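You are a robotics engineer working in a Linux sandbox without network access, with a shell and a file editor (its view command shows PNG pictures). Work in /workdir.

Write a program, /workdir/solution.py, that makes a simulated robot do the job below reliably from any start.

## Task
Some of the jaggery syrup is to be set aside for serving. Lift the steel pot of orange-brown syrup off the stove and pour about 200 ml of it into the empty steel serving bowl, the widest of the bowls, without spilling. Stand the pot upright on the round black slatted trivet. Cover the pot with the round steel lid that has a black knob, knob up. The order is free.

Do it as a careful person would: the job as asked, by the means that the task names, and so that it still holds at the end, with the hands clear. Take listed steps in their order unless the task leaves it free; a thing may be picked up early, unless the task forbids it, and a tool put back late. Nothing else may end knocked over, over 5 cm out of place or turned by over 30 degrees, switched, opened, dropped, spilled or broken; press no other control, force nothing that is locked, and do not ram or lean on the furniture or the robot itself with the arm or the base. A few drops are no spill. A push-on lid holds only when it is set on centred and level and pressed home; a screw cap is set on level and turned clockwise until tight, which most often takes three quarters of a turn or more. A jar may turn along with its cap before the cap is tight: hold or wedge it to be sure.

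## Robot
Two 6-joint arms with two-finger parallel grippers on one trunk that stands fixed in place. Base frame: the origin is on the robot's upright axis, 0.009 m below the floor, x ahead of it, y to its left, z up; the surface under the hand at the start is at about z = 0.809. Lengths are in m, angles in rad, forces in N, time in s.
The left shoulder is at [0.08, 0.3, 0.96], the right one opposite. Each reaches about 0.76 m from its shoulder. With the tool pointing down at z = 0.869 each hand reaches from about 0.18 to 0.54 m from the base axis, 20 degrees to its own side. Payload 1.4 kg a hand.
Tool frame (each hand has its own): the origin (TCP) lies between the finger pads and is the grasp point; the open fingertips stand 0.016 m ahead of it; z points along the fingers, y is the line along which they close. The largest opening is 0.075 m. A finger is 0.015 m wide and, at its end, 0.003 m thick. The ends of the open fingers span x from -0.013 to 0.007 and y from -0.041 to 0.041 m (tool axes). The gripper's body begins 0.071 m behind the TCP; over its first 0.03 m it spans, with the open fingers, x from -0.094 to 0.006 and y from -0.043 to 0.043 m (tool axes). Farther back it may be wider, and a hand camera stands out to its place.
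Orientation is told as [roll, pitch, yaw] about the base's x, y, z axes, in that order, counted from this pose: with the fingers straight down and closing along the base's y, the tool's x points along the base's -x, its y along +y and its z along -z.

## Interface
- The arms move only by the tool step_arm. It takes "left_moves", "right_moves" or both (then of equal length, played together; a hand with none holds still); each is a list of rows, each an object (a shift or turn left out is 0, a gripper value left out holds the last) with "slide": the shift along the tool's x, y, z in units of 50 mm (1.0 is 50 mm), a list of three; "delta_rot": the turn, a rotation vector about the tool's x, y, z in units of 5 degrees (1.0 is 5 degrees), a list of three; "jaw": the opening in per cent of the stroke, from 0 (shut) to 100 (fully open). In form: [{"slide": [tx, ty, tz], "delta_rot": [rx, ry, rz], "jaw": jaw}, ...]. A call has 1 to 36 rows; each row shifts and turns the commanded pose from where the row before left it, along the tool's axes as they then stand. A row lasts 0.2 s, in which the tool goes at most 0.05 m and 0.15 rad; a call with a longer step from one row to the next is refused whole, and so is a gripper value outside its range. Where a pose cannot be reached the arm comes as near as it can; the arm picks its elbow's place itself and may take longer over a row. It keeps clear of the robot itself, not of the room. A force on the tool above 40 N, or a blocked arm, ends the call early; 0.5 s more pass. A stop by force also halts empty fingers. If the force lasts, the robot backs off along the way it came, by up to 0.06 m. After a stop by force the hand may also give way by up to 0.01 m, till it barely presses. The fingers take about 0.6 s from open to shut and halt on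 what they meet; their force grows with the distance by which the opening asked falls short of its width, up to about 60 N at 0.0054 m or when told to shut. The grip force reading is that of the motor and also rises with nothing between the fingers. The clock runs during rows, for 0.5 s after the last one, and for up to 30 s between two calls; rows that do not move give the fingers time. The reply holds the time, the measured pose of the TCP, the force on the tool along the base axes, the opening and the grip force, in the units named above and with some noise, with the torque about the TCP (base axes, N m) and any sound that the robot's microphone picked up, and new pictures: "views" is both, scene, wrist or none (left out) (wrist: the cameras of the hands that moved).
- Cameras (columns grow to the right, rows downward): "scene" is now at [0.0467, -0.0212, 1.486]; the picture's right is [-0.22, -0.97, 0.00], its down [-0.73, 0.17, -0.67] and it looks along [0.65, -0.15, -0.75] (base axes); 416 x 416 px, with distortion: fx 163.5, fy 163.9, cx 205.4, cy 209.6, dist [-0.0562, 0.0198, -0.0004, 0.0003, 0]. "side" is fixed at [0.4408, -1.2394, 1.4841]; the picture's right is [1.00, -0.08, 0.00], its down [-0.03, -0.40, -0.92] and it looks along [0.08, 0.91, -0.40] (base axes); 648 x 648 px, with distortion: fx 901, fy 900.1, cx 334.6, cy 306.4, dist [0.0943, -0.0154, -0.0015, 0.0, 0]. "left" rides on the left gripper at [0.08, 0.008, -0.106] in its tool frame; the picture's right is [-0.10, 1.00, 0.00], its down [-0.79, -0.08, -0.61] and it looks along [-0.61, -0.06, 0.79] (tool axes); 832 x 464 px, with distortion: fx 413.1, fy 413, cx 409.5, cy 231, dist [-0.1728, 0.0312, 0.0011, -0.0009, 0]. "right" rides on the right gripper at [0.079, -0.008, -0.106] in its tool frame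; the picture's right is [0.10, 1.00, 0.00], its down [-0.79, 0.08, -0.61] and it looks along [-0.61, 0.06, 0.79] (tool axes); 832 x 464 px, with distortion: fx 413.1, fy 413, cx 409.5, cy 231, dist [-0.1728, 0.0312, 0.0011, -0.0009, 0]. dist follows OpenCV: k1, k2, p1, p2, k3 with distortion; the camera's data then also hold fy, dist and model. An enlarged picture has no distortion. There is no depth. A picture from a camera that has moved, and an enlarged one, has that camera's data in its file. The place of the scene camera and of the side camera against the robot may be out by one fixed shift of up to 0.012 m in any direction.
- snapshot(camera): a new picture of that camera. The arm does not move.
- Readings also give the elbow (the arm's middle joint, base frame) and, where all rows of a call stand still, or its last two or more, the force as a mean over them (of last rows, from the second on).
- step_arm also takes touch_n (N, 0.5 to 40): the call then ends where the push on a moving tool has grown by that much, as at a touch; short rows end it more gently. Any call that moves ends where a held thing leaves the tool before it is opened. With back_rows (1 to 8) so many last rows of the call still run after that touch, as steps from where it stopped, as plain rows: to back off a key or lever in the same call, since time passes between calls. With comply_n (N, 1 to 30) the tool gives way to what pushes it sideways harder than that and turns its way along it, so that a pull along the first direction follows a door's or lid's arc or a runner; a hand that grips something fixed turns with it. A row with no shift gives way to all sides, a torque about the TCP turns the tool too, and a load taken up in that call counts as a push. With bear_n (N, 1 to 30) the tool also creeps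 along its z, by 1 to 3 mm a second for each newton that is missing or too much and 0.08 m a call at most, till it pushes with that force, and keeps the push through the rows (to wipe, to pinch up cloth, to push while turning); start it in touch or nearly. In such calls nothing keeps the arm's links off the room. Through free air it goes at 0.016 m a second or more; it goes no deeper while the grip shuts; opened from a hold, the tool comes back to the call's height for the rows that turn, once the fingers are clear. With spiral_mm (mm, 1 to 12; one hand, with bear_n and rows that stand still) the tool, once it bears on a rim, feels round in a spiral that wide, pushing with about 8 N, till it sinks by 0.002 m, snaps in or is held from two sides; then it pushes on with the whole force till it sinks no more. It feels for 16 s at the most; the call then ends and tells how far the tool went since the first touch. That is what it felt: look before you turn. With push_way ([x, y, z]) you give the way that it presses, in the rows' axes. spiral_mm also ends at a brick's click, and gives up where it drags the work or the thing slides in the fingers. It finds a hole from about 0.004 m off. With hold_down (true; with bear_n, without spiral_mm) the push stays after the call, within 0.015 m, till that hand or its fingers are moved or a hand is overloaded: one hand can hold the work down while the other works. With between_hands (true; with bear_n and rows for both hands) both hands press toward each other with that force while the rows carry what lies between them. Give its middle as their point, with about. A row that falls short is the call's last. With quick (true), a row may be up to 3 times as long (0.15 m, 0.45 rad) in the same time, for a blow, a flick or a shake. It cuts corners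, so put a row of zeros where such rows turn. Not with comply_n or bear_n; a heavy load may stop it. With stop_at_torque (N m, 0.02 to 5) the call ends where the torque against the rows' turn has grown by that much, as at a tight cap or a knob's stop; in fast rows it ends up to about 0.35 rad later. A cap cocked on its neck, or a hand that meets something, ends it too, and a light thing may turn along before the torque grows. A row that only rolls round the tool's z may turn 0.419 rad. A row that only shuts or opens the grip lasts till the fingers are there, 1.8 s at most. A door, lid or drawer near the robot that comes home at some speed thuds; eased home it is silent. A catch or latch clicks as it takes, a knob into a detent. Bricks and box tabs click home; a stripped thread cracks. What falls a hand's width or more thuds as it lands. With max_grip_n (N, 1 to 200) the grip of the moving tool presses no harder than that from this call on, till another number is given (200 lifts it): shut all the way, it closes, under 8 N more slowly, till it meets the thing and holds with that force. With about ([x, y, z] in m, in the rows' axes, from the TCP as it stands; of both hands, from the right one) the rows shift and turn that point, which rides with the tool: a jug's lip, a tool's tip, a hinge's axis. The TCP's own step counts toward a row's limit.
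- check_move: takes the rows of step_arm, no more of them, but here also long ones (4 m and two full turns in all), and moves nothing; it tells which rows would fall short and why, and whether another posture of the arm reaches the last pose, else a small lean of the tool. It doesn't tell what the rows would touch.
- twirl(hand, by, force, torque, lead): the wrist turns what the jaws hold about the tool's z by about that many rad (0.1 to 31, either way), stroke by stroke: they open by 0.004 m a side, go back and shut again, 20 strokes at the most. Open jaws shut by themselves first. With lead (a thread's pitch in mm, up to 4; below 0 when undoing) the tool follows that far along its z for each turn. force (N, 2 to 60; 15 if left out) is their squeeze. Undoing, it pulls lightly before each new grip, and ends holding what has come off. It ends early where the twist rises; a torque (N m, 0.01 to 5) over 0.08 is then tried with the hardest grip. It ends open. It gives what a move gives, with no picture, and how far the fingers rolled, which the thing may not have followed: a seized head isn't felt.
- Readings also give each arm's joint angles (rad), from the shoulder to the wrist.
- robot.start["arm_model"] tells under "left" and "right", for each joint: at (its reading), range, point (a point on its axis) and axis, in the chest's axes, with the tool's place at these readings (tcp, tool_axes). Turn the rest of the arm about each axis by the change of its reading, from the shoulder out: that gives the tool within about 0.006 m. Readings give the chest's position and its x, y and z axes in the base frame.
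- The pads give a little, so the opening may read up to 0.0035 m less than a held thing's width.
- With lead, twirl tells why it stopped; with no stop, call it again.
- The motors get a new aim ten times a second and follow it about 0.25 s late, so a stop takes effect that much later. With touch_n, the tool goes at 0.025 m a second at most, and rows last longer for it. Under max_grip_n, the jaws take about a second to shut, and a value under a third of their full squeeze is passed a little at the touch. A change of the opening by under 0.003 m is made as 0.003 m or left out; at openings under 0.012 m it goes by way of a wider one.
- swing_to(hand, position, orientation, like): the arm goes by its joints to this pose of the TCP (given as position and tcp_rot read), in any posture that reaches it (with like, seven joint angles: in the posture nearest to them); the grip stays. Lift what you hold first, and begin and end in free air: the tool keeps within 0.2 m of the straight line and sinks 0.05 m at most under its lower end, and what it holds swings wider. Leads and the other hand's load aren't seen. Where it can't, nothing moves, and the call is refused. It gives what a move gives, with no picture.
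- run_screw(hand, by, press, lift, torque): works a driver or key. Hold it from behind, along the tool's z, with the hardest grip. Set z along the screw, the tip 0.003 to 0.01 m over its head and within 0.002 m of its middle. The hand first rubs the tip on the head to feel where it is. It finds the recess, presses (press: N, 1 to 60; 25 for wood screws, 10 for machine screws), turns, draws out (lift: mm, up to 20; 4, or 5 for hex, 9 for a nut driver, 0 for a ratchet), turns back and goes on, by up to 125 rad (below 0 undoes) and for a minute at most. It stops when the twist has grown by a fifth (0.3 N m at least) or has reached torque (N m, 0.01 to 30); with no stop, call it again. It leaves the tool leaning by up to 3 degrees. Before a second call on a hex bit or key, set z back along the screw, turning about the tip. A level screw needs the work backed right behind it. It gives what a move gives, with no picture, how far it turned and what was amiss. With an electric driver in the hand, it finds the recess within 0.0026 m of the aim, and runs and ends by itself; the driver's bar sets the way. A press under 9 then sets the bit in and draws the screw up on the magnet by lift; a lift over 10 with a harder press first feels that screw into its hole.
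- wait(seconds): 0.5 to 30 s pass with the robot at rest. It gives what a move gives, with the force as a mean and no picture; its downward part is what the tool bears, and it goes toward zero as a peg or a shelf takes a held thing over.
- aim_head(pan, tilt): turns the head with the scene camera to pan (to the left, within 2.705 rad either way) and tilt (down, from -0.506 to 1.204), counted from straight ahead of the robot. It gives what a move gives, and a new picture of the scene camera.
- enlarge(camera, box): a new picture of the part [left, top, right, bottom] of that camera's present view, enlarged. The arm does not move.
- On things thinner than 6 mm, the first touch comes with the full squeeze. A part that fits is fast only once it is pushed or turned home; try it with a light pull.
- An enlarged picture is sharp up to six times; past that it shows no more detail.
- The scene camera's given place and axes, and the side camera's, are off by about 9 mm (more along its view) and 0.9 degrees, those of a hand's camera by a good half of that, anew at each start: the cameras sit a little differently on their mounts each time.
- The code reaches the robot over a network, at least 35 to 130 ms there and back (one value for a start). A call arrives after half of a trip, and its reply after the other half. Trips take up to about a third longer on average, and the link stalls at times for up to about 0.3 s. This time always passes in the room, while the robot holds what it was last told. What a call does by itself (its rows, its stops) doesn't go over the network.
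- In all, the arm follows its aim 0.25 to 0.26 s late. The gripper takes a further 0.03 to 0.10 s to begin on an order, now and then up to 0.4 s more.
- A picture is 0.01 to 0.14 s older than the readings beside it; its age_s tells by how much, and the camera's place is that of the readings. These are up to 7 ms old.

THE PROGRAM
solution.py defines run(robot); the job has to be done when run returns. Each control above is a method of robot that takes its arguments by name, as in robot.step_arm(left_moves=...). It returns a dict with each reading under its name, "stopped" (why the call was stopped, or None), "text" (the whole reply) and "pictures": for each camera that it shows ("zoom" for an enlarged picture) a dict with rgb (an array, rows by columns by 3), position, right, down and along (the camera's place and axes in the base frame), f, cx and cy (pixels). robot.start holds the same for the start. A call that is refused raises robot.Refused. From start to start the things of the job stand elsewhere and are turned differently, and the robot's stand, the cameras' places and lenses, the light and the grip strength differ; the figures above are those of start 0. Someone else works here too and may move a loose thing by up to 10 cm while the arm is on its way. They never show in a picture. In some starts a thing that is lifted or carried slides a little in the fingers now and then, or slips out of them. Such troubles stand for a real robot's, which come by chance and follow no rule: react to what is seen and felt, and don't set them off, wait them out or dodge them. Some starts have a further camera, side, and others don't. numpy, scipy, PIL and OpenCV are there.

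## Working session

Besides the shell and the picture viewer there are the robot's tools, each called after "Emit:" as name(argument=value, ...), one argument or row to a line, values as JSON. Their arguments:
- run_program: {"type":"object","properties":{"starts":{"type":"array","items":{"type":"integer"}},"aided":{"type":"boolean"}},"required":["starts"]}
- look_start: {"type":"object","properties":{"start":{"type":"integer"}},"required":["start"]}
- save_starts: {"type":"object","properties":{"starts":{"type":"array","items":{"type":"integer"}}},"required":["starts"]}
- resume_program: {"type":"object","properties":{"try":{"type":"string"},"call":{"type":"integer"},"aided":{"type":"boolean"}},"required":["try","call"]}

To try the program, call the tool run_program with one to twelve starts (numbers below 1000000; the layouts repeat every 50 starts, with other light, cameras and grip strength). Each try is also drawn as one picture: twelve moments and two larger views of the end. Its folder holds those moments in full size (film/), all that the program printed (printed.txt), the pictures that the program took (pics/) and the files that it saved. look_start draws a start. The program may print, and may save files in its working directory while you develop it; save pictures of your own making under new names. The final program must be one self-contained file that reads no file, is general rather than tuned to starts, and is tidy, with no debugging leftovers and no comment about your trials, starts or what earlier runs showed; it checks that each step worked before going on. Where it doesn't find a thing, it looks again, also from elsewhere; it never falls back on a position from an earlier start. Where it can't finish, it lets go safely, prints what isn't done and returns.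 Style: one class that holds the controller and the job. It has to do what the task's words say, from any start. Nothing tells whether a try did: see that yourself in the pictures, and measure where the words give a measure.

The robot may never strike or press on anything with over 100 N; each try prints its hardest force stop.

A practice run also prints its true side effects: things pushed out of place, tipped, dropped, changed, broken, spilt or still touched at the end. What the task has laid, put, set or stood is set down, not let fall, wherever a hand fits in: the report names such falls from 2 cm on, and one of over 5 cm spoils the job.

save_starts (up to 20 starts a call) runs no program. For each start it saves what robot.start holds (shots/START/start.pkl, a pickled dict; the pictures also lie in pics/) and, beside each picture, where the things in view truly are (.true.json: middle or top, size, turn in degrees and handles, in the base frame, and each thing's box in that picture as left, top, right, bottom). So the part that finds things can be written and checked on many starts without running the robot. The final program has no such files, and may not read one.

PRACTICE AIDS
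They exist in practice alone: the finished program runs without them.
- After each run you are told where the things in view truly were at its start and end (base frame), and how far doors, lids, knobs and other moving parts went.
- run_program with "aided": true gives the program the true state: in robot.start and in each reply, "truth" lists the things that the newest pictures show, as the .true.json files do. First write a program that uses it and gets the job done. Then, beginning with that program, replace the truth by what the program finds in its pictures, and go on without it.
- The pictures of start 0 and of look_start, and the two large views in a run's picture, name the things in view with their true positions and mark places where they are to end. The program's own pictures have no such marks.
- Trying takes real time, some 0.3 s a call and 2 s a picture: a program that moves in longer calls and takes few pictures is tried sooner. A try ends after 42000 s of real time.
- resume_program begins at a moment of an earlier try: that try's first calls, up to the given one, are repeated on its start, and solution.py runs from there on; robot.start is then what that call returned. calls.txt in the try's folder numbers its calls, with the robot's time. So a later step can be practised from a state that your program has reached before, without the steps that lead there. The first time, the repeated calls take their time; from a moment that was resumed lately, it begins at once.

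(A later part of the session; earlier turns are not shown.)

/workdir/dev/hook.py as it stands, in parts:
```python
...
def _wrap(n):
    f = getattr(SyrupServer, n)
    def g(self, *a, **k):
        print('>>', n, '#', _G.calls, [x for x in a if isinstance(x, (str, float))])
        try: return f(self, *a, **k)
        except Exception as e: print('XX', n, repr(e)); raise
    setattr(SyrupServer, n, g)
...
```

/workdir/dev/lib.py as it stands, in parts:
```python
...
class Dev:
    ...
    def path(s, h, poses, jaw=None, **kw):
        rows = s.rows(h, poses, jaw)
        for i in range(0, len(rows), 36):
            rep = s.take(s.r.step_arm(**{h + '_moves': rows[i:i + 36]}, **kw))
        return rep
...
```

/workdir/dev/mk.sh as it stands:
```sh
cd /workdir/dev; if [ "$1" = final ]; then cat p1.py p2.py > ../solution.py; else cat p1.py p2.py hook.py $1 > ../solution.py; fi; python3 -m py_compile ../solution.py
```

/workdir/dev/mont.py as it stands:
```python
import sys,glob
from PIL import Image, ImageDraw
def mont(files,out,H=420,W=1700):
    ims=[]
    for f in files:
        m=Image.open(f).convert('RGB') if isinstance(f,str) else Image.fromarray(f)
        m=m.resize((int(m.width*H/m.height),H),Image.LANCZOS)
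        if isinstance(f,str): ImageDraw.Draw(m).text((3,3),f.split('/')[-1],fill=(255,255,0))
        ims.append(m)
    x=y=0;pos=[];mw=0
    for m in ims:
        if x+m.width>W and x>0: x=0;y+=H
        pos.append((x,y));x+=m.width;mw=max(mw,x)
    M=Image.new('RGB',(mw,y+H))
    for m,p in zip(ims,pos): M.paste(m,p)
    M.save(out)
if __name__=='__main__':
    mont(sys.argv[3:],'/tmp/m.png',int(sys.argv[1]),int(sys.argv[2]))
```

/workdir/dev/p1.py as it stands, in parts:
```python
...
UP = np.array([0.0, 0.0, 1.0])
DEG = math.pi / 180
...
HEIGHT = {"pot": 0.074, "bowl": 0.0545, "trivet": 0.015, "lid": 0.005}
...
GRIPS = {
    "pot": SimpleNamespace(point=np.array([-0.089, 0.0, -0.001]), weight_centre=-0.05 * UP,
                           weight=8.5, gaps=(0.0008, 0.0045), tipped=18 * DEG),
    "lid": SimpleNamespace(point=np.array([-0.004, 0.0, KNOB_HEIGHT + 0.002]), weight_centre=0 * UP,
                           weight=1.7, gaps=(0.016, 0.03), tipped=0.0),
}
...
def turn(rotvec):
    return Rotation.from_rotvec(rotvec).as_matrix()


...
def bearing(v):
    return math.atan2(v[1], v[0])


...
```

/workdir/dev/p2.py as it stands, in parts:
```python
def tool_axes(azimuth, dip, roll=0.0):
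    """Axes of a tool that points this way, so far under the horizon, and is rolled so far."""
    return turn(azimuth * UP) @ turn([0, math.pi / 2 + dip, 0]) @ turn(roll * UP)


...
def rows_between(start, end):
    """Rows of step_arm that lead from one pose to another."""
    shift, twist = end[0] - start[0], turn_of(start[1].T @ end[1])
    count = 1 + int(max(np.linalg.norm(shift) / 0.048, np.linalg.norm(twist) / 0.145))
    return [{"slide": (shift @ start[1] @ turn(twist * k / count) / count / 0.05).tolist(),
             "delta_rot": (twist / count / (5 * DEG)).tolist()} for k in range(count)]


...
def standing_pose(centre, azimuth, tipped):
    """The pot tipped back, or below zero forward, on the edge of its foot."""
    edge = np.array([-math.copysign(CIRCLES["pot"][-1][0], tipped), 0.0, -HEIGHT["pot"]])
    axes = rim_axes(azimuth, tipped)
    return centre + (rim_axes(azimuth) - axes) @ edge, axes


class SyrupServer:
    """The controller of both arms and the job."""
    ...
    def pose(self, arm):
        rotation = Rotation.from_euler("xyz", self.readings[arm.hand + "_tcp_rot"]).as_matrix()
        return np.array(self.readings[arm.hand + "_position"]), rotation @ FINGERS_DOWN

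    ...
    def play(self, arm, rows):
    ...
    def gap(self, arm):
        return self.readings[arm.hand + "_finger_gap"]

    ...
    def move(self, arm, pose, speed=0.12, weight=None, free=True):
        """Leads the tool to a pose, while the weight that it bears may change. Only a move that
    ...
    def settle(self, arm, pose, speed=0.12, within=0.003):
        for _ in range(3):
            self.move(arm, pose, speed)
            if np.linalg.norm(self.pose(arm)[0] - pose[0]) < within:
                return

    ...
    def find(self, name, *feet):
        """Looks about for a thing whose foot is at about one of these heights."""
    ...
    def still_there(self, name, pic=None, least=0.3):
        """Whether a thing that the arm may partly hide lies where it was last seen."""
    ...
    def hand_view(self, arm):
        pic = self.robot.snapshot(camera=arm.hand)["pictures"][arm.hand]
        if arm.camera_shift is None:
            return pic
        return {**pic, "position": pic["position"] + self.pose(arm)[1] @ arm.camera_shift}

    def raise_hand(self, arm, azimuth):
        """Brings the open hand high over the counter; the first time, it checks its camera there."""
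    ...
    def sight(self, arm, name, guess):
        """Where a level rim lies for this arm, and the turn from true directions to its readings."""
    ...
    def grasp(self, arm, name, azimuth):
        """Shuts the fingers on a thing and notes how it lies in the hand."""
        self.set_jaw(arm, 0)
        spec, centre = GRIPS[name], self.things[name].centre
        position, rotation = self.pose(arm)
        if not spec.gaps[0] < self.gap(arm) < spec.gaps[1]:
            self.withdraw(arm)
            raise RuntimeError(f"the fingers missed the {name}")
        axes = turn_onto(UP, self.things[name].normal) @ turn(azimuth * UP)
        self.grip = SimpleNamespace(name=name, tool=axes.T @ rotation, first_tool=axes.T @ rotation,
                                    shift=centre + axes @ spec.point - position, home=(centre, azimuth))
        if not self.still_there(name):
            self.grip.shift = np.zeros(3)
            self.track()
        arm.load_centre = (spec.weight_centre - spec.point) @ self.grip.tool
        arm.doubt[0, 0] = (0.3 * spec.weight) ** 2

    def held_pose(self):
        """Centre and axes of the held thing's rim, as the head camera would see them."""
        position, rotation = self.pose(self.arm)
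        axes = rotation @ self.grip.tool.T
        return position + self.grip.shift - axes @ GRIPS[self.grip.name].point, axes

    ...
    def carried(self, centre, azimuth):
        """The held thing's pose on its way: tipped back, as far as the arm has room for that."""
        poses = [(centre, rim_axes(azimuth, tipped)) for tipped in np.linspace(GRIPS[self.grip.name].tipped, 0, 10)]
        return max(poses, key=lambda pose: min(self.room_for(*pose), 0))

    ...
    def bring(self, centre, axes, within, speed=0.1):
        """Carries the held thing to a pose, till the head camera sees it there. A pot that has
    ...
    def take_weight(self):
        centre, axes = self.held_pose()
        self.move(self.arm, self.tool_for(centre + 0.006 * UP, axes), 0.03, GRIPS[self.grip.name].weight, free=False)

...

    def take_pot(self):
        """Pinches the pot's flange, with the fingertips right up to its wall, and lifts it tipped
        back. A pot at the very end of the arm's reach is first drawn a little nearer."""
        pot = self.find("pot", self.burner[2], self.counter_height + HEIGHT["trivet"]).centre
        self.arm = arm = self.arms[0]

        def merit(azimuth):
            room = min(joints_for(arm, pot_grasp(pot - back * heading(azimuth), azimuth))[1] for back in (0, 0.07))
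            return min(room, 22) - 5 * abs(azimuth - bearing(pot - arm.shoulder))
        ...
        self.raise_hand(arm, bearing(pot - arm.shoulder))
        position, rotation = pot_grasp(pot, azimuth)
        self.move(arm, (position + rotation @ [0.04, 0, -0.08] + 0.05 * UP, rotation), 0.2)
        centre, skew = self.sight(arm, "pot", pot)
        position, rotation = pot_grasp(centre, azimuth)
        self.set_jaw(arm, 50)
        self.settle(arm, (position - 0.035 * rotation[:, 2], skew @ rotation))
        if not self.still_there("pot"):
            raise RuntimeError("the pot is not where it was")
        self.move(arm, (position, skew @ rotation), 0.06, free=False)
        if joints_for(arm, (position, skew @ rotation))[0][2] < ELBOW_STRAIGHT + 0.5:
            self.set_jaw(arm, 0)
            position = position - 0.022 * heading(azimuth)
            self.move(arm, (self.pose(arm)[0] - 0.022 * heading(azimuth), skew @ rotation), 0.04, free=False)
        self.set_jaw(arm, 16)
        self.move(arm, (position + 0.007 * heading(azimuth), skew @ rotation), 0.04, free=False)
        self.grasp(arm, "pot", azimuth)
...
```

View /tmp/m.png

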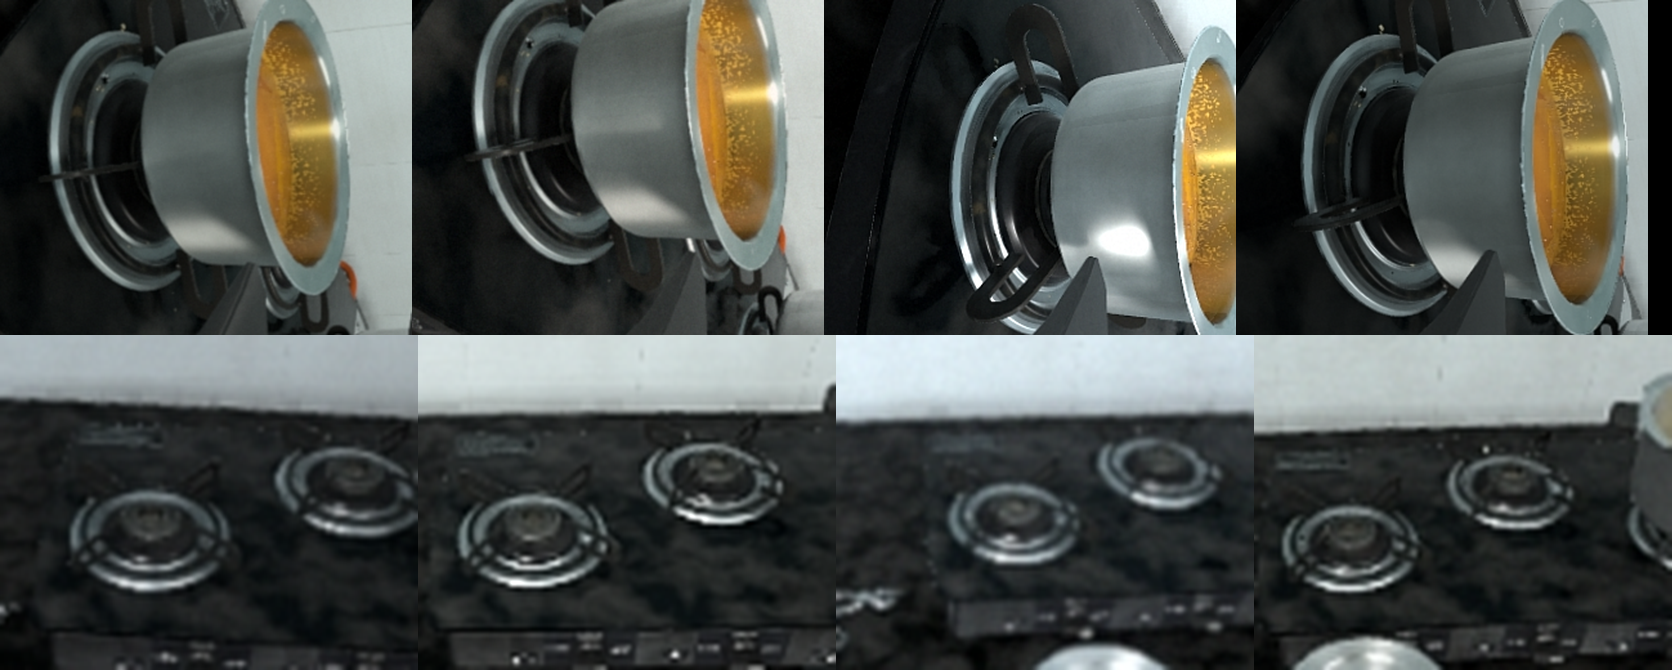

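```bash
cd /workdir; cp dev/p1.py dev/p1_v4.py; cp dev/p2.py dev/p2_v4.py; cat > dev/exp_c.py <<'EOF'

GRIPS["pot"] = SimpleNamespace(point=np.array([-0.0632, 0.005, -0.0412]), weight_centre=-0.05 * UP,
                               weight=8.5, gaps=(0.05, 0.0725), tipped=10 * DEG)
def pot_grasp(centre, azimuth):
    return centre + turn(azimuth * UP) @ GRIPS["pot"].point, tool_axes(azimuth, 16 * DEG, math.pi / 2)
def _take(self):
    pot = self.find("pot", self.burner[2], self.counter_height + HEIGHT["trivet"]).centre
    self.arm = arm = self.arms[0]
    azimuth = max(bearing(pot - arm.shoulder), -22 * DEG)
    self.raise_hand(arm, bearing(pot - arm.shoulder))
    position, rotation = pot + turn(azimuth * UP) @ [-0.089, 0, 0], tool_axes(azimuth, 10 * DEG, math.pi / 2)
    self.move(arm, (position + rotation @ [0.04, 0, -0.08] + 0.05 * UP, rotation), 0.2)
    centre, skew = self.sight(arm, "pot", pot)
    position, rotation = pot_grasp(centre, azimuth)
    self.settle(arm, (position - 0.065 * rotation[:, 2] + 0.006 * UP, skew @ rotation))
    self.hand_view(arm)
    self.settle(arm, (position - 0.024 * rotation[:, 2], skew @ rotation), 0.06, 0.0015)
    self.hand_view(arm)
    if not self.still_there("pot"):
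        raise RuntimeError("the pot is not where it was")
    self.move(arm, (position, skew @ rotation), 0.04, free=False)
    self.hand_view(arm)
    self.grasp(arm, "pot", azimuth)
    self.hand_view(arm)
    pot = self.held_pose()[0]
    self.take_weight()
    self.bring(*self.carried(standing_pose(pot + 0.025 * UP, azimuth, GRIPS["pot"].tipped)[0], azimuth), 0.012, 0.08)
    self.hand_view(arm)
SyrupServer.take_pot = _take; _wrap('take_pot')
def _withdraw(self, arm):
    last, arm.aim = arm.aim, self.pose(arm)
    arm.sliding = np.zeros(6)
    self.play(arm, rows_between(last, arm.aim))
    wide = self.gap(arm) > 0.04
    if wide: self.hand_view(arm)
    self.play(arm, [{"jaw": 100 if wide else opening} for opening in (40, 55, 70, 80)])
    position, rotation = self.pose(arm)
    if wide: self.hand_view(arm)
    self.move(arm, (position - (0.065 if wide else 0.042) * rotation[:, 2], rotation), 0.08)
    if wide: self.hand_view(arm)
SyrupServer.withdraw = _withdraw; _wrap('withdraw')
EOF
sh dev/mk.sh exp_c.py
```

```text
(no output)
```

Emit:
run_program(
  starts=[53,8,7],
  aided=true,
)

```text
start 53: the program ran to its end; ended at 214 s after 114 calls; force stops 2, the hardest at 40 N; side effects: spilled 352 ml or g; something was spilt; picture: runs/028_start53/film.png
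truly, at the start (base frame, m): steel pot middle [0.763, 0.018, 0.988], turned -88.0 degrees; steel serving bowl middle [0.417, -0.213, 0.834], turned 150.0 degrees; trivet middle [0.403, -0.019, 0.814], turned 170.0 degrees; steel pot lid middle [0.368, 0.26, 0.82], turned -152.0 degrees; wire strainer middle [0.597, 0.376, 0.831], turned -85.0 degrees; right burner knob middle [0.625, -0.376, 0.861], turned to 0.0 degrees (shut 0.0, open 170.0); rear burner knob middle [0.62, -0.211, 0.861], turned to 0.0 degrees (shut 0.0, open 170.0); pot tongs middle [0.7, 0.283, 0.812], turned -80.0 degrees; tongs arm middle [0.72, 0.272, 0.814], turned to 9.0 degrees (shut 0.0, open 32.0); left burner knob middle [0.615, -0.046, 0.861], turned to 0.0 degrees (shut 0.0, open 170.0); pan support middle [0.776, -0.432, 0.931], turned -88.0 degrees; small steel bowl middle [0.74, 0.523, 0.826], turned -88.0 degrees; small steel bowl middle [0.798, 0.404, 0.826], turned -88.0 degrees; pressure cooker middle [0.753, -0.491, 1.009], turned -110.0 degrees
truly, at the end (base frame, m): steel pot middle [0.527, 0.032, 0.843], turned -131.0 degrees; steel serving bowl middle [0.417, -0.213, 0.834], turned 150.0 degrees; trivet middle [0.417, -0.066, 0.814], turned 165.0 degrees; steel pot lid middle [0.368, 0.26, 0.82], turned -152.0 degrees
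truly, parts that move: right burner knob turns from 0 (shut) to 170 (open) degrees: 0 at the start, 0 to 0 on the way, 0 at the end; rear burner knob turns from 0 (shut) to 170 (open) degrees: 0 at the start, 0 to 0 on the way, 0 at the end; tongs arm turns from 0 (shut) to 32 (open) degrees: 9 at the start, 9 to 9 on the way, 9 at the end; left burner knob turns from 0 (shut) to 170 (open) degrees: 0 at the start, 0 to 0.5 on the way, 0.3 at the end
XX take_pot RuntimeError('stopped in row 9 (left hand): the force on the tool passed its limit at 40 N (the readings are from after the stop); the commanded pose is now the measured one')
XX pour RuntimeError('stopped in row 9 (left hand): the force on the tool passed its limit at 40 N (the readings are from after the stop); the commanded pose is now the measured one')
XX take_pot RuntimeError('the pot is not where it was')
XX pour RuntimeError('the pot is not where it was')
XX grasp RuntimeError('the fingers missed the pot')
XX take_pot RuntimeError('the fingers missed the pot')
XX pour RuntimeError('the fingers missed the pot')
Not done, as the fingers missed the pot: pour the syrup, stand the pot on the trivet, cover the pot.

start 8: the program ran to its end; ended at 284 s after 148 calls; force stops 0; side effects: spilled 406 ml or g; something was spilt; picture: runs/028_start8/film.png
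truly, at the start (base frame, m): steel pot middle [0.748, -0.098, 0.986], turned -91.0 degrees; steel serving bowl middle [0.418, -0.386, 0.831], turned 110.0 degrees; trivet middle [0.459, -0.092, 0.812], turned 62.0 degrees; steel pot lid middle [0.389, 0.189, 0.817], turned -22.0 degrees; rear burner knob middle [0.596, -0.32, 0.859], turned to 0.0 degrees (shut 0.0, open 170.0); wire strainer middle [0.597, 0.267, 0.828], turned -88.0 degrees; left burner knob middle [0.598, -0.155, 0.859], turned to 0.0 degrees (shut 0.0, open 170.0); right burner knob middle [0.593, -0.485, 0.859], turned to 0.0 degrees (shut 0.0, open 170.0); pot tongs middle [0.697, 0.17, 0.809], turned -83.0 degrees; tongs arm middle [0.716, 0.158, 0.811], turned to 9.0 degrees (shut 0.0, open 32.0); small steel bowl middle [0.747, 0.408, 0.823], turned -91.0 degrees; burner head middle [0.748, -0.098, 0.922], turned -91.0 degrees; pan support middle [0.75, -0.1, 0.928], turned -91.0 degrees; small steel bowl middle [0.8, 0.287, 0.823], turned -91.0 degrees; pan support middle [0.742, -0.548, 0.928], turned -91.0 degrees; steel plate middle [0.66, 0.639, 0.814], turned -91.0 degrees
truly, at the end (base frame, m): steel pot middle [0.527, -0.251, 0.849], turned 165.0 degrees; steel serving bowl middle [0.418, -0.386, 0.831], turned 110.0 degrees; trivet middle [0.459, -0.091, 0.812], turned 62.0 degrees; steel pot lid middle [0.389, 0.189, 0.817], turned -22.0 degrees
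truly, parts that move: rear burner knob turns from 0 (shut) to 170 (open) degrees: 0 at the start, 0 to 0.1 on the way, 0.1 at the end; left burner knob turns from 0 (shut) to 170 (open) degrees: 0 at the start, 0 to 0 on the way, 0 at the end; right burner knob turns from 0 (shut) to 170 (open) degrees: 0 at the start, 0 to 0 on the way, 0 at the end; tongs arm turns from 0 (shut) to 32 (open) degrees: 9 at the start, 9 to 9 on the way, 9 at the end; right vessel cupboard door turns from 0 (shut) to 108 (open) degrees: -0 at the start, -0 to -0 on the way, -0 at the end
XX grasp RuntimeError('the fingers missed the pot')
XX take_pot RuntimeError('the fingers missed the pot')
XX pour RuntimeError('the fingers missed the pot')
   !! 132 step_arm None ["left hand out of reach, approached as far as the arm can: row 2 (row 2: the arm would meet the robot's body; short by 0.003 m and 0.0 rad)"]
XX grasp RuntimeError('the fingers missed the pot')
XX take_pot RuntimeError('the fingers missed the pot')
XX pour RuntimeError('the fingers missed the pot')
Not done, as the fingers missed the pot: pour the syrup, stand the pot on the trivet, cover the pot.

start 7: the program ran to its end; ended at 126 s after 141 calls; force stops 0; side effects: syrup pot tipped; spilled 452 ml or g; serving bowl was pushed out of place; something was spilt; picture: runs/028_start7/film.png
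truly, at the start (base frame, m): steel pot middle [0.749, 0.021, 0.975], turned -86.0 degrees; steel serving bowl middle [0.506, -0.223, 0.82], turned 76.0 degrees; trivet middle [0.491, 0.004, 0.8], turned -86.0 degrees; steel pot lid middle [0.348, 0.174, 0.806], turned -175.0 degrees; wire strainer middle [0.569, 0.372, 0.817], turned -83.0 degrees; rear burner knob middle [0.616, -0.213, 0.848], turned to 0.0 degrees (shut 0.0, open 170.0); right burner knob middle [0.627, -0.378, 0.848], turned to 0.0 degrees (shut 0.0, open 170.0); pot tongs middle [0.676, 0.284, 0.798], turned -78.0 degrees; tongs arm middle [0.696, 0.273, 0.8], turned to 9.0 degrees (shut 0.0, open 32.0); left burner knob middle [0.604, -0.049, 0.848], turned to 0.0 degrees (shut 0.0, open 170.0); small steel bowl middle [0.706, 0.524, 0.812], turned -86.0 degrees; small steel bowl middle [0.769, 0.408, 0.812], turned -86.0 degrees; pan support middle [0.78, -0.428, 0.917], turned -86.0 degrees; pressure cooker middle [0.76, -0.488, 0.996], turned -108.0 degrees; burner head middle [0.749, 0.021, 0.91], turned -86.0 degrees; pan support middle [0.751, 0.019, 0.917], turned -86.0 degrees
truly, at the end (base frame, m): steel pot middle [0.547, -0.136, 0.869], turned -114.0 degrees; steel serving bowl middle [0.503, -0.284, 0.82], turned 86.0 degrees; trivet middle [0.486, 0.01, 0.8], turned -84.0 degrees; steel pot lid middle [0.348, 0.174, 0.806], turned -175.0 degrees
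truly, parts that move: rear burner knob turns from 0 (shut) to 170 (open) degrees: 0 at the start, 0 to 0 on the way, 0 at the end; right burner knob turns from 0 (shut) to 170 (open) degrees: 0 at the start, 0 to 0 on the way, 0 at the end; tongs arm turns from 0 (shut) to 32 (open) degrees: 9 at the start, 9 to 9 on the way, 9 at the end; left burner knob turns from 0 (shut) to 170 (open) degrees: 0 at the start, 0 to 0 on the way, 0 at the end
XX pour RuntimeError('the pot is not to be seen')
XX take_pot RuntimeError('the pot is not to be seen')
XX pour RuntimeError('the pot is not to be seen')
XX take_pot RuntimeError('the pot is not to be seen')
XX pour RuntimeError('the pot is not to be seen')
XX take_pot RuntimeError('the pot is not to be seen')
XX pour RuntimeError('the pot is not to be seen')
Not done, as the pot is not to be seen: pour the syrup, stand the pot on the trivet, cover the pot.
```

```bash
cd /workdir; for s in 53 8 7; do echo == $s; grep -A32 -m1 '>> take_pot' runs/028_start$s/log.txt | tail -n +5 | sed -E 's/ dq \[[^]]*\] s \[[^]]*\]//' | cut -c1-170; done
```

```text
== 53
    #20 mv l t30.3 to [0.61 0.098 1.088] room 24 err [-1 0 2] W 0.0 F [-1.2, 1.1, 1.2] gap 0.075
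  #21 fit pot [0.7692 0.0179 1.0105] d [18 20 -14] n [1.7 0.1] lean 1.7 seen 0.63 TRUE [0.763, 0.018, 0.988] tilt 0 yaw -88.0 [0.951, 1.026]
    #22 mv l t33.1 to [0.657 0.07 0.998] room 25 err [-1 -0 2] W 0.0 F [-4.8, 3.0, 0.1] gap 0.075
    #24 mv l t36.0 to [0.693 0.055 0.981] room 25 err [1 1 1] W 0.0 F [-5.7, 2.9, 0.3] gap 0.075
    #25 mv l t37.3 to [0.693 0.055 0.981] room 25 err [0 -1 1] W 0.0 F [-4.8, 3.9, 1.5] gap 0.075
    #26 mv l t38.5 to [0.693 0.055 0.981] room 25 err [0 1 -0] W 0.0 F [1.4, -1.8, 0.5] gap 0.075
  #28 fit pot [0.7511 -0.0023 1.0241] d [0 0 0] n [0 0.1] lean 0.1 seen 0.73 TRUE [0.763, 0.018, 0.988] tilt 0 yaw -88.0 [0.951, 1.026]
    #29 mv l t41.7 to [0.715 0.046 0.974] room 25 err [-0 0 0] W 0.0 F [-7.6, 2.8, -0.6] gap 0.075
>> grasp # 30 ['pot', -0.3839724354387525]
>> withdraw # 31 []
    #34 mv l t48.4 to [0.672 0.058 0.968] room 24 err [-1 -2 -14] W 0.0 F [5.6, -2.9, -1.0] gap 0.0597
XX grasp RuntimeError('the fingers missed the pot')
XX take_pot RuntimeError('the fingers missed the pot')
XX pour RuntimeError('the fingers missed the pot')
>> park # 34 []
    #35 mv l t50.4 to [0.671 0.056 1] room 24 err [-5 3 -16] W 0.0 F [-8.0, 3.3, -3.9] gap 0.0599
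>> pour # 36 []
>> take_pot # 36 []
  #38 fit pot [0.5161 0.0296 0.8791] d [10 2 -15] n [-0 -0] lean 0.0 seen 0.89 TRUE [0.526, 0.044, 0.843] tilt 0 yaw -140.0 [0.806, 0.881]
    #40 mv l t62.6 to [0.473 0.055 1.15] room 56 err [1 -0 4] W 0.0 F [-1.9, 2.2, -0.7] gap 0.0747
    #41 mv l t66.8 to [0.376 0.129 0.943] room 0 err [-1 2 -2] W 0.0 F [0.8, 1.9, 4.2] gap 0.0747
  #42 fit pot [0.5307 0.0452 0.8657] d [15 16 -13] n [1.5 -0.4] lean 1.6 seen 0.74 TRUE [0.526, 0.044, 0.843] tilt 0 yaw -140.0 [0.806, 0.881]
    #43 mv l t69.6 to [0.418 0.096 0.853] room -6 err [1 1 -1] W 0.0 F [-1.3, 0.0, 3.0] gap 0.0747
    #45 mv l t72.6 to [0.455 0.082 0.836] room -3 err [0 -4 9] W 0.0 F [-3.2, 1.4, 6.0] gap 0.0746
    #46 mv l t74.8 to [0.455 0.082 0.836] room -3 err [2 -5 9] W 0.0 F [-3.7, 0.8, 5.9] gap 0.0743
    #47 mv l t77.0 to [0.455 0.082 0.836] room -3 err [2 -4 9] W 0.0 F [-2.2, -0.8, 4.1] gap 0.0741
  #49 fit pot [0.5185 0.0301 0.8791] d [2 1 -0] n [-0 -0] lean 0.0 seen 0.91 TRUE [0.528, 0.045, 0.843] tilt 0 yaw -139.0 [0.806, 0.881]
    #50 mv l t80.8 to [0.476 0.073 0.829] room -1 err [-2 2 15] W 0.0 F [-14.9, 5.5, 15.1] gap 0.0735
>> grasp # 51 ['pot', -0.3839724354387525]
== 8
    #20 mv l t31.4 to [0.597 0.003 1.074] room 26 err [-0 0 2] W 0.0 F [-4.2, 4.1, -1.5] gap 0.0751
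  #21 fit pot [0.7483 -0.1022 1.0125] d [11 -5 2] n [2.1 2.1] lean 3.0 seen 0.73 TRUE [0.748, -0.098, 0.986] tilt 0 yaw -91.0 [0.949, 1.023]
    #22 mv l t34.2 to [0.636 -0.048 0.997] room 31 err [-0 1 3] W 0.0 F [-5.6, 5.2, 0.1] gap 0.0751
    #24 mv l t37.3 to [0.672 -0.063 0.98] room 25 err [-0 0 0] W 0.0 F [-10.8, 7.7, 0.0] gap 0.0751
  #26 fit pot [0.7372 -0.0973 1.0104] d [0 -0 0] n [0 0] lean 0.0 seen 0.77 TRUE [0.748, -0.098, 0.986] tilt 0 yaw -91.0 [0.949, 1.023]
    #27 mv l t40.7 to [0.694 -0.072 0.973] room 4 err [-1 -0 0] W 0.0 F [-8.3, 6.0, 0.6] gap 0.0751
>> grasp # 28 ['pot', -0.3839724354387525]
>> withdraw # 29 []
    #32 mv l t47.2 to [0.652 -0.059 0.967] room 30 err [-1 -0 -15] W 0.0 F [8.0, -5.7, -1.4] gap 0.0602
XX grasp RuntimeError('the fingers missed the pot')
XX take_pot RuntimeError('the fingers missed the pot')
XX pour RuntimeError('the fingers missed the pot')
>> park # 32 []
    #33 mv l t49.1 to [0.651 -0.06 1] room -2 err [-5 4 -22] W 0.0 F [-8.6, 5.9, -4.0] gap 0.0605
>> pour # 34 []
>> take_pot # 34 []
  #36 fit pot [0.4899 -0.23 0.8671] d [14 -6 -15] n [0.1 -0] lean 0.1 seen 0.88 TRUE [0.501, -0.231, 0.841] tilt 0 yaw 164.0 [0.804, 0.878]
    #38 mv l t62.5 to [0.362 -0.073 1.15] room 56 err [2 -3 3] W 0.0 F [-4.4, 5.2, -6.0] gap 0.0751
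    #39 mv l t66.7 to [0.349 -0.13 0.931] room 22 err [0 -1 3] W 0.0 F [-0.7, 3.8, 3.0] gap 0.0751
  #40 fit pot [0.5018 -0.2377 0.866] d [12 -8 -1] n [1.9 1.6] lean 2.5 seen 0.78 TRUE [0.501, -0.231, 0.841] tilt 0 yaw 164.0 [0.804, 0.878]
    #41 mv l t69.6 to [0.389 -0.184 0.851] room 3 err [0 1 1] W 0.0 F [-3.3, 4.6, 1.6] gap 0.0751
    #43 mv l t72.9 to [0.426 -0.199 0.833] room 9 err [-2 -2 7] W 0.0 F [-3.9, 7.9, 4.1] gap 0.0748
    #44 mv l t74.7 to [0.426 -0.199 0.833] room 9 err [-1 -3 7] W 0.0 F [-4.3, 3.6, 5.1] gap 0.0748
    #45 mv l t76.5 to [0.426 -0.199 0.833] room 9 err [1 -4 7] W 0.0 F [-3.5, 5.4, 6.6] gap 0.0748
  #47 fit pot [0.4898 -0.2298 0.8671] d [-0 0 -0] n [0.1 -0] lean 0.1 seen 0.85 TRUE [0.501, -0.231, 0.841] tilt 0 yaw 164.0 [0.804, 0.878]
    #48 mv l t80.3 to [0.447 -0.207 0.827] room 18 err [-1 -5 15] W 0.0 F [-5.0, 6.2, 6.6] gap 0.0745
>> grasp # 49 ['pot', -0.3839724354387525]
>> withdraw # 50 []
    #53 mv l t87.6 to [0.411 -0.201 0.873] room 12 err [2 3 -12] W 0.0 F [2.8, -5.1, -2.4] gap 0.0599
== 7
    #20 mv l t30.5 to [0.619 0.11 1.073] room 23 err [-1 -1 1] W 0.0 F [-0.1, -0.2, 2.6] gap 0.075
  #21 fit pot [0.7477 0.0174 1.0174] d [-12 7 9] n [-0.8 0.7] lean 1.0 seen 0.73 TRUE [0.749, 0.021, 0.975] tilt 0 yaw -86.0 [0.938, 1.012]
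    #22 mv l t33.1 to [0.632 0.07 0.997] room 25 err [-1 1 -0] W 0.0 F [-5.3, 3.2, 0.7] gap 0.075
    #24 mv l t36.0 to [0.669 0.055 0.98] room 25 err [0 0 1] W 0.0 F [-6.0, 2.0, 1.0] gap 0.075
    #25 mv l t37.1 to [0.669 0.055 0.98] room 25 err [-0 0 1] W 0.0 F [1.0, -1.5, 1.4] gap 0.075
  #27 fit pot [0.7595 0.0097 1.0089] d [-0 -0 0] n [-0.1 0] lean 0.1 seen 0.68 TRUE [0.749, 0.021, 0.975] tilt 0 yaw -86.0 [0.938, 1.012]
    #28 mv l t40.5 to [0.69 0.046 0.973] room 25 err [0 0 -0] W 0.0 F [-5.8, 2.4, 1.2] gap 0.075
>> grasp # 29 ['pot', -0.3839724354387525]
>> withdraw # 30 []
    #33 mv l t47.6 to [0.647 0.049 0.957] room 23 err [1 -1 -10] W 0.0 F [4.4, -2.7, -2.1] gap 0.0598
XX grasp RuntimeError('the fingers missed the pot')
XX take_pot RuntimeError('the fingers missed the pot')
XX pour RuntimeError('the fingers missed the pot')
>> park # 33 []
    #34 mv l t49.6 to [0.648 0.048 1] room 23 err [-4 3 -14] W 0.0 F [-5.0, 2.3, -1.2] gap 0.0598
>> pour # 35 []
>> take_pot # 35 []
  #37 fit pot [0.5553 -0.1574 0.8822] d [-5 1 2] n [-2 1.1] lean 2.2 seen 0.24 TRUE [0.547, -0.136, 0.869] tilt 73 yaw -114.0 [0.749, 0.989]
  #38 fit pot [0.7882 0.4939 0.8796] d [-6 16 -1] n [1.7 0.6] lean 1.8 seen 0.13 TRUE [0.547, -0.136, 0.869] tilt 73 yaw -114.0 [0.749, 0.989]
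  #39 fit pot [0.7635 0.5552 0.8677] d [11 -7 -13] n [2.3 2.1] lean 3.2 seen 0.10 TRUE [0.547, -0.136, 0.869] tilt 73 yaw -114.0 [0.749, 0.989]
  #41 fit pot [0.5598 -0.1621 0.8762] d [-0 -4 -4] n [-1.6 0.6] lean 1.8 seen 0.24 TRUE [0.547, -0.136, 0.869] tilt 73 yaw -114.0 [0.749, 0.989]
  #42 fit pot [0.7965 0.4993 0.8731] d [-3 9 -7] n [1.6 0.3] lean 1.6 seen 0.16 TRUE [0.547, -0.136, 0.869] tilt 73 yaw -114.0 [0.749, 0.989]
  #43 fit pot [0.764 0.5566 0.8677] d [-0 7 -13] n [2.6 2.1] lean 3.3 seen 0.10 TRUE [0.547, -0.136, 0.869] tilt 73 yaw -114.0 [0.749, 0.989]
  #45 fit pot [0.553 -0.1628 0.8785] d [-1 -5 -2] n [-1.6 0.9] lean 1.8 seen 0.33 TRUE [0.547, -0.136, 0.869] tilt 73 yaw -114.0 [0.749, 0.989]
  #46 fit pot [0.7449 0.5571 0.8763] d [-1 1 -4] n [0.3 -0] lean 0.3 seen 0.08 TRUE [0.547, -0.136, 0.869] tilt 73 yaw -114.0 [0.749, 0.989]
  #47 fit pot [0.7927 0.487 0.8753] d [-1 9 -5] n [1.9 0.6] lean 1.9 seen 0.13 TRUE [0.547, -0.136, 0.869] tilt 73 yaw -114.0 [0.749, 0.989]
  #49 fit pot [0.5543 -0.1548 0.8851] d [6 -15 5] n [-0.4 1.5] lean 1.5 seen 0.22 TRUE [0.547, -0.136, 0.869] tilt 73 yaw -114.0 [0.749, 0.989]
  #50 fit pot [0.7937 0.4761 0.8775] d [-0 -8 -3] n [0.4 -1.8] lean 1.8 seen 0.23 TRUE [0.547, -0.136, 0.869] tilt 73 yaw -114.0 [0.749, 0.989]
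  #51 fit pot [0.7563 0.5569 0.8708] d [10 -5 -10] n [2.4 2.6] lean 3.5 seen 0.09 TRUE [0.547, -0.136, 0.869] tilt 73 yaw -114.0 [0.749, 0.989]
```

```bash
cd /workdir; python3 -c "
import sys; sys.path[:0]=['dev']
import cv2,glob
from mont import mont
rd=lambda f: cv2.imread(f)[...,::-1].copy()
ims=[]
for d in ('028_start53','028_start8','028_start7'):
    fs=sorted(glob.glob('runs/'+d+'/pics/*_left.png'))[3:7]; print(fs)
    ims+=[rd(f)[0:400,150:650] for f in fs]
mont(ims,'/tmp/m.png',335,1700)"
```

```text
['runs/028_start53/pics/026_left.png', 'runs/028_start53/pics/031_left.png', 'runs/028_start53/pics/034_left.png', 'runs/028_start53/pics/049_left.png']
['runs/028_start8/pics/026_left.png', 'runs/028_start8/pics/028_left.png', 'runs/028_start8/pics/032_left.png', 'runs/028_start8/pics/046_left.png']
['runs/028_start7/pics/026_left.png', 'runs/028_start7/pics/029_left.png', 'runs/028_start7/pics/033_left.png']
```

View /tmp/m.png

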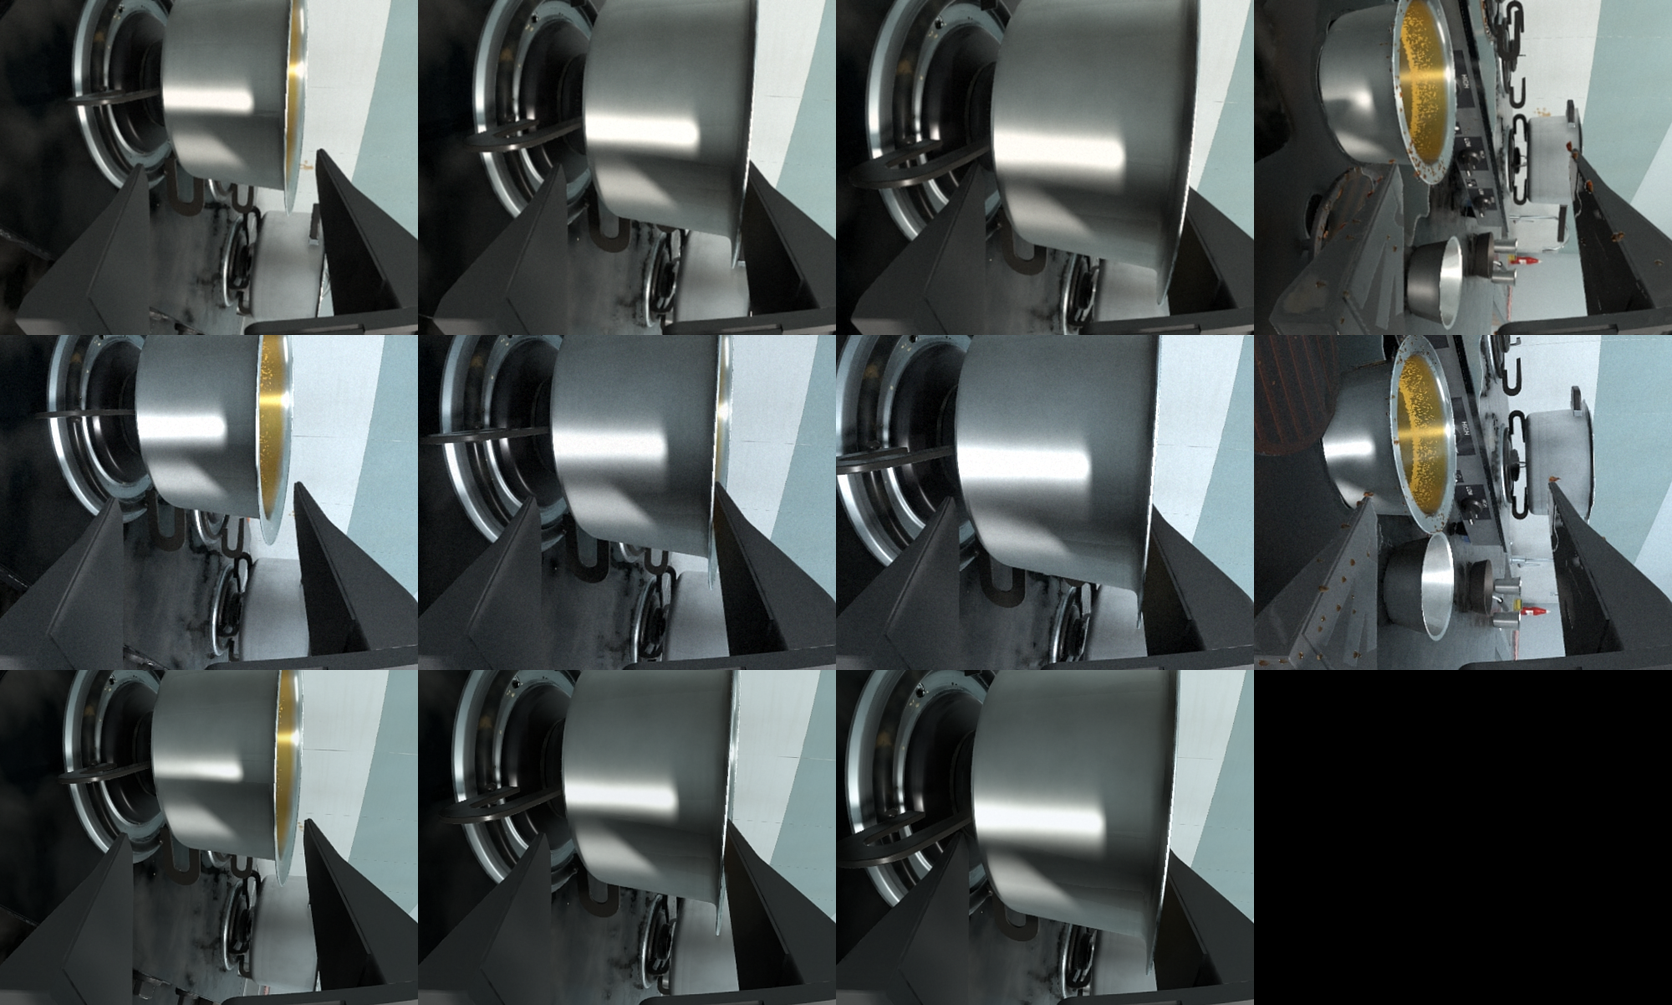

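```bash
cd /workdir; cat > solution.py <<'EOF'
import cv2
def run(robot):
    def show(tag):
        r = robot.snapshot(camera="left"); cv2.imwrite(f"h_{tag}.png", r["pictures"]["left"]["rgb"][..., ::-1])
        t = [t for t in r.get("truth") or [] if t["name"] == "steel pot"]
        print(tag, [(x["centre"], x["tilt"], x["foot_top_z"]) for x in t])
    show("00")
    for i, j in enumerate((92, 87, 82, 76, 66, 50)):
        r = robot.step_arm(left_moves=[{"jaw": j}] * 2)
        print(j, r["left_finger_gap"], r["left_grip_force"], r["left_position"], r["left_ft_force"], end=" ")
        show(f"{i + 1:02d}")
EOF
```

```text
(no output)
```

Emit:
resume_program(
  try="028_start53",
  call=30,
  aided=true,
)

```text
start 53: the program ran to its end; ended at 49 s after 13 calls; force stops 0; side effects: syrup pot tipped; spilled 188 ml or g; syrup pot is still touched; something was spilt; picture: runs/029_start53/film.png
truly, at the start (base frame, m): steel pot middle [0.763, 0.018, 0.988], turned -88.0 degrees; steel serving bowl middle [0.417, -0.213, 0.834], turned 150.0 degrees; trivet middle [0.403, -0.019, 0.814], turned 170.0 degrees; steel pot lid middle [0.368, 0.26, 0.82], turned -152.0 degrees; wire strainer middle [0.597, 0.376, 0.831], turned -85.0 degrees; right burner knob middle [0.625, -0.376, 0.861], turned to 0.0 degrees (shut 0.0, open 170.0); rear burner knob middle [0.62, -0.211, 0.861], turned to 0.0 degrees (shut 0.0, open 170.0); pot tongs middle [0.7, 0.283, 0.812], turned -80.0 degrees; tongs arm middle [0.72, 0.272, 0.814], turned to 9.0 degrees (shut 0.0, open 32.0); left burner knob middle [0.615, -0.046, 0.861], turned to 0.0 degrees (shut 0.0, open 170.0); pan support middle [0.776, -0.432, 0.931], turned -88.0 degrees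; small steel bowl middle [0.74, 0.523, 0.826], turned -88.0 degrees; small steel bowl middle [0.798, 0.404, 0.826], turned -88.0 degrees; pressure cooker middle [0.753, -0.491, 1.009], turned -110.0 degrees
truly, at the end (base frame, m): steel pot middle [0.696, -0.017, 0.984], turned -133.0 degrees; steel serving bowl middle [0.417, -0.213, 0.834], turned 150.0 degrees; trivet middle [0.403, -0.019, 0.814], turned 170.0 degrees; steel pot lid middle [0.368, 0.26, 0.82], turned -152.0 degrees; burner head middle [0.763, 0.018, 0.924], turned -88.0 degrees; pan support middle [0.765, 0.016, 0.931], turned -89.0 degrees; left burner knob middle [0.615, -0.046, 0.861], turned to 0.0 degrees (shut 0.0, open 170.0); pot tongs middle [0.7, 0.283, 0.812], turned -80.0 degrees; tongs arm middle [0.72, 0.272, 0.814], turned to 9.0 degrees (shut 0.0, open 32.0); rear burner knob middle [0.62, -0.211, 0.861], turned to 0.0 degrees (shut 0.0, open 170.0); burner head middle [0.875, -0.204, 0.924], turned -88.0 degrees; pan support middle [0.875, -0.205, 0.931], turned -88.0 degrees; small steel bowl middle [0.798, 0.404, 0.826], turned -88.0 degrees; wire strainer middle [0.597, 0.376, 0.831], turned -85.0 degrees; right burner knob middle [0.625, -0.376, 0.861], turned to 0.0 degrees (shut 0.0, open 170.0)
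truly, parts that move: right burner knob turns from 0 (shut) to 170 (open) degrees: 0 at the start, 0 to 0 on the way, 0 at the end; rear burner knob turns from 0 (shut) to 170 (open) degrees: 0 at the start, 0 to 0 on the way, 0 at the end; tongs arm turns from 0 (shut) to 32 (open) degrees: 9 at the start, 9 to 9 on the way, 9 at the end; left burner knob turns from 0 (shut) to 170 (open) degrees: 0 at the start, 0 to 0 on the way, 0 at the end
00 [([0.763, 0.018, 0.989], 0, [0.951, 1.026])]
92 0.069 0.1 [0.7159, 0.0462, 0.977] [-5.3, 2.2, -0.2] 01 [([0.763, 0.018, 0.989], 0, [0.951, 1.026])]
87 0.0663 13.8 [0.716, 0.0461, 0.9777] [-3.6, 1.2, 0.8] 02 [([0.763, 0.018, 0.989], 0, [0.951, 1.026])]
82 0.0628 15.0 [0.7157, 0.0466, 0.9755] [-3.8, 2.3, -0.5] 03 [([0.759, 0.017, 0.992], 5, [0.946, 1.038])]
76 0.0582 6.5 [0.714, 0.0456, 0.9725] [-7.7, 2.7, 4.7] 04 [([0.754, 0.014, 0.996], 11, [0.94, 1.052])]
66 0.0505 6.9 [0.7131, 0.0461, 0.9689] [-3.4, 0.3, 0.9] 05 [([0.746, 0.011, 1.004], 21, [0.935, 1.073])]
50 0.0359 4.7 [0.7045, 0.0465, 0.9416] [-2.5, 0.7, -0.5] 06 [([0.696, -0.017, 0.984], 42, [0.879, 1.09])]
```

```bash
cd /workdir; python3 -c "
import sys; sys.path[:0]=['dev']
import cv2,glob,numpy as np
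from mont import mont
rd=lambda f: (255*(cv2.imread(f)[...,::-1]/255.)**0.55).astype(np.uint8)
fs=sorted(glob.glob('runs/029_start53/h_*.png'))
mont([rd(fs[i])[120:400,230:630].copy() for i in (0,2,3,4,5,6)],'/tmp/m.png',390,1700)"
```

```text
(no output)
```

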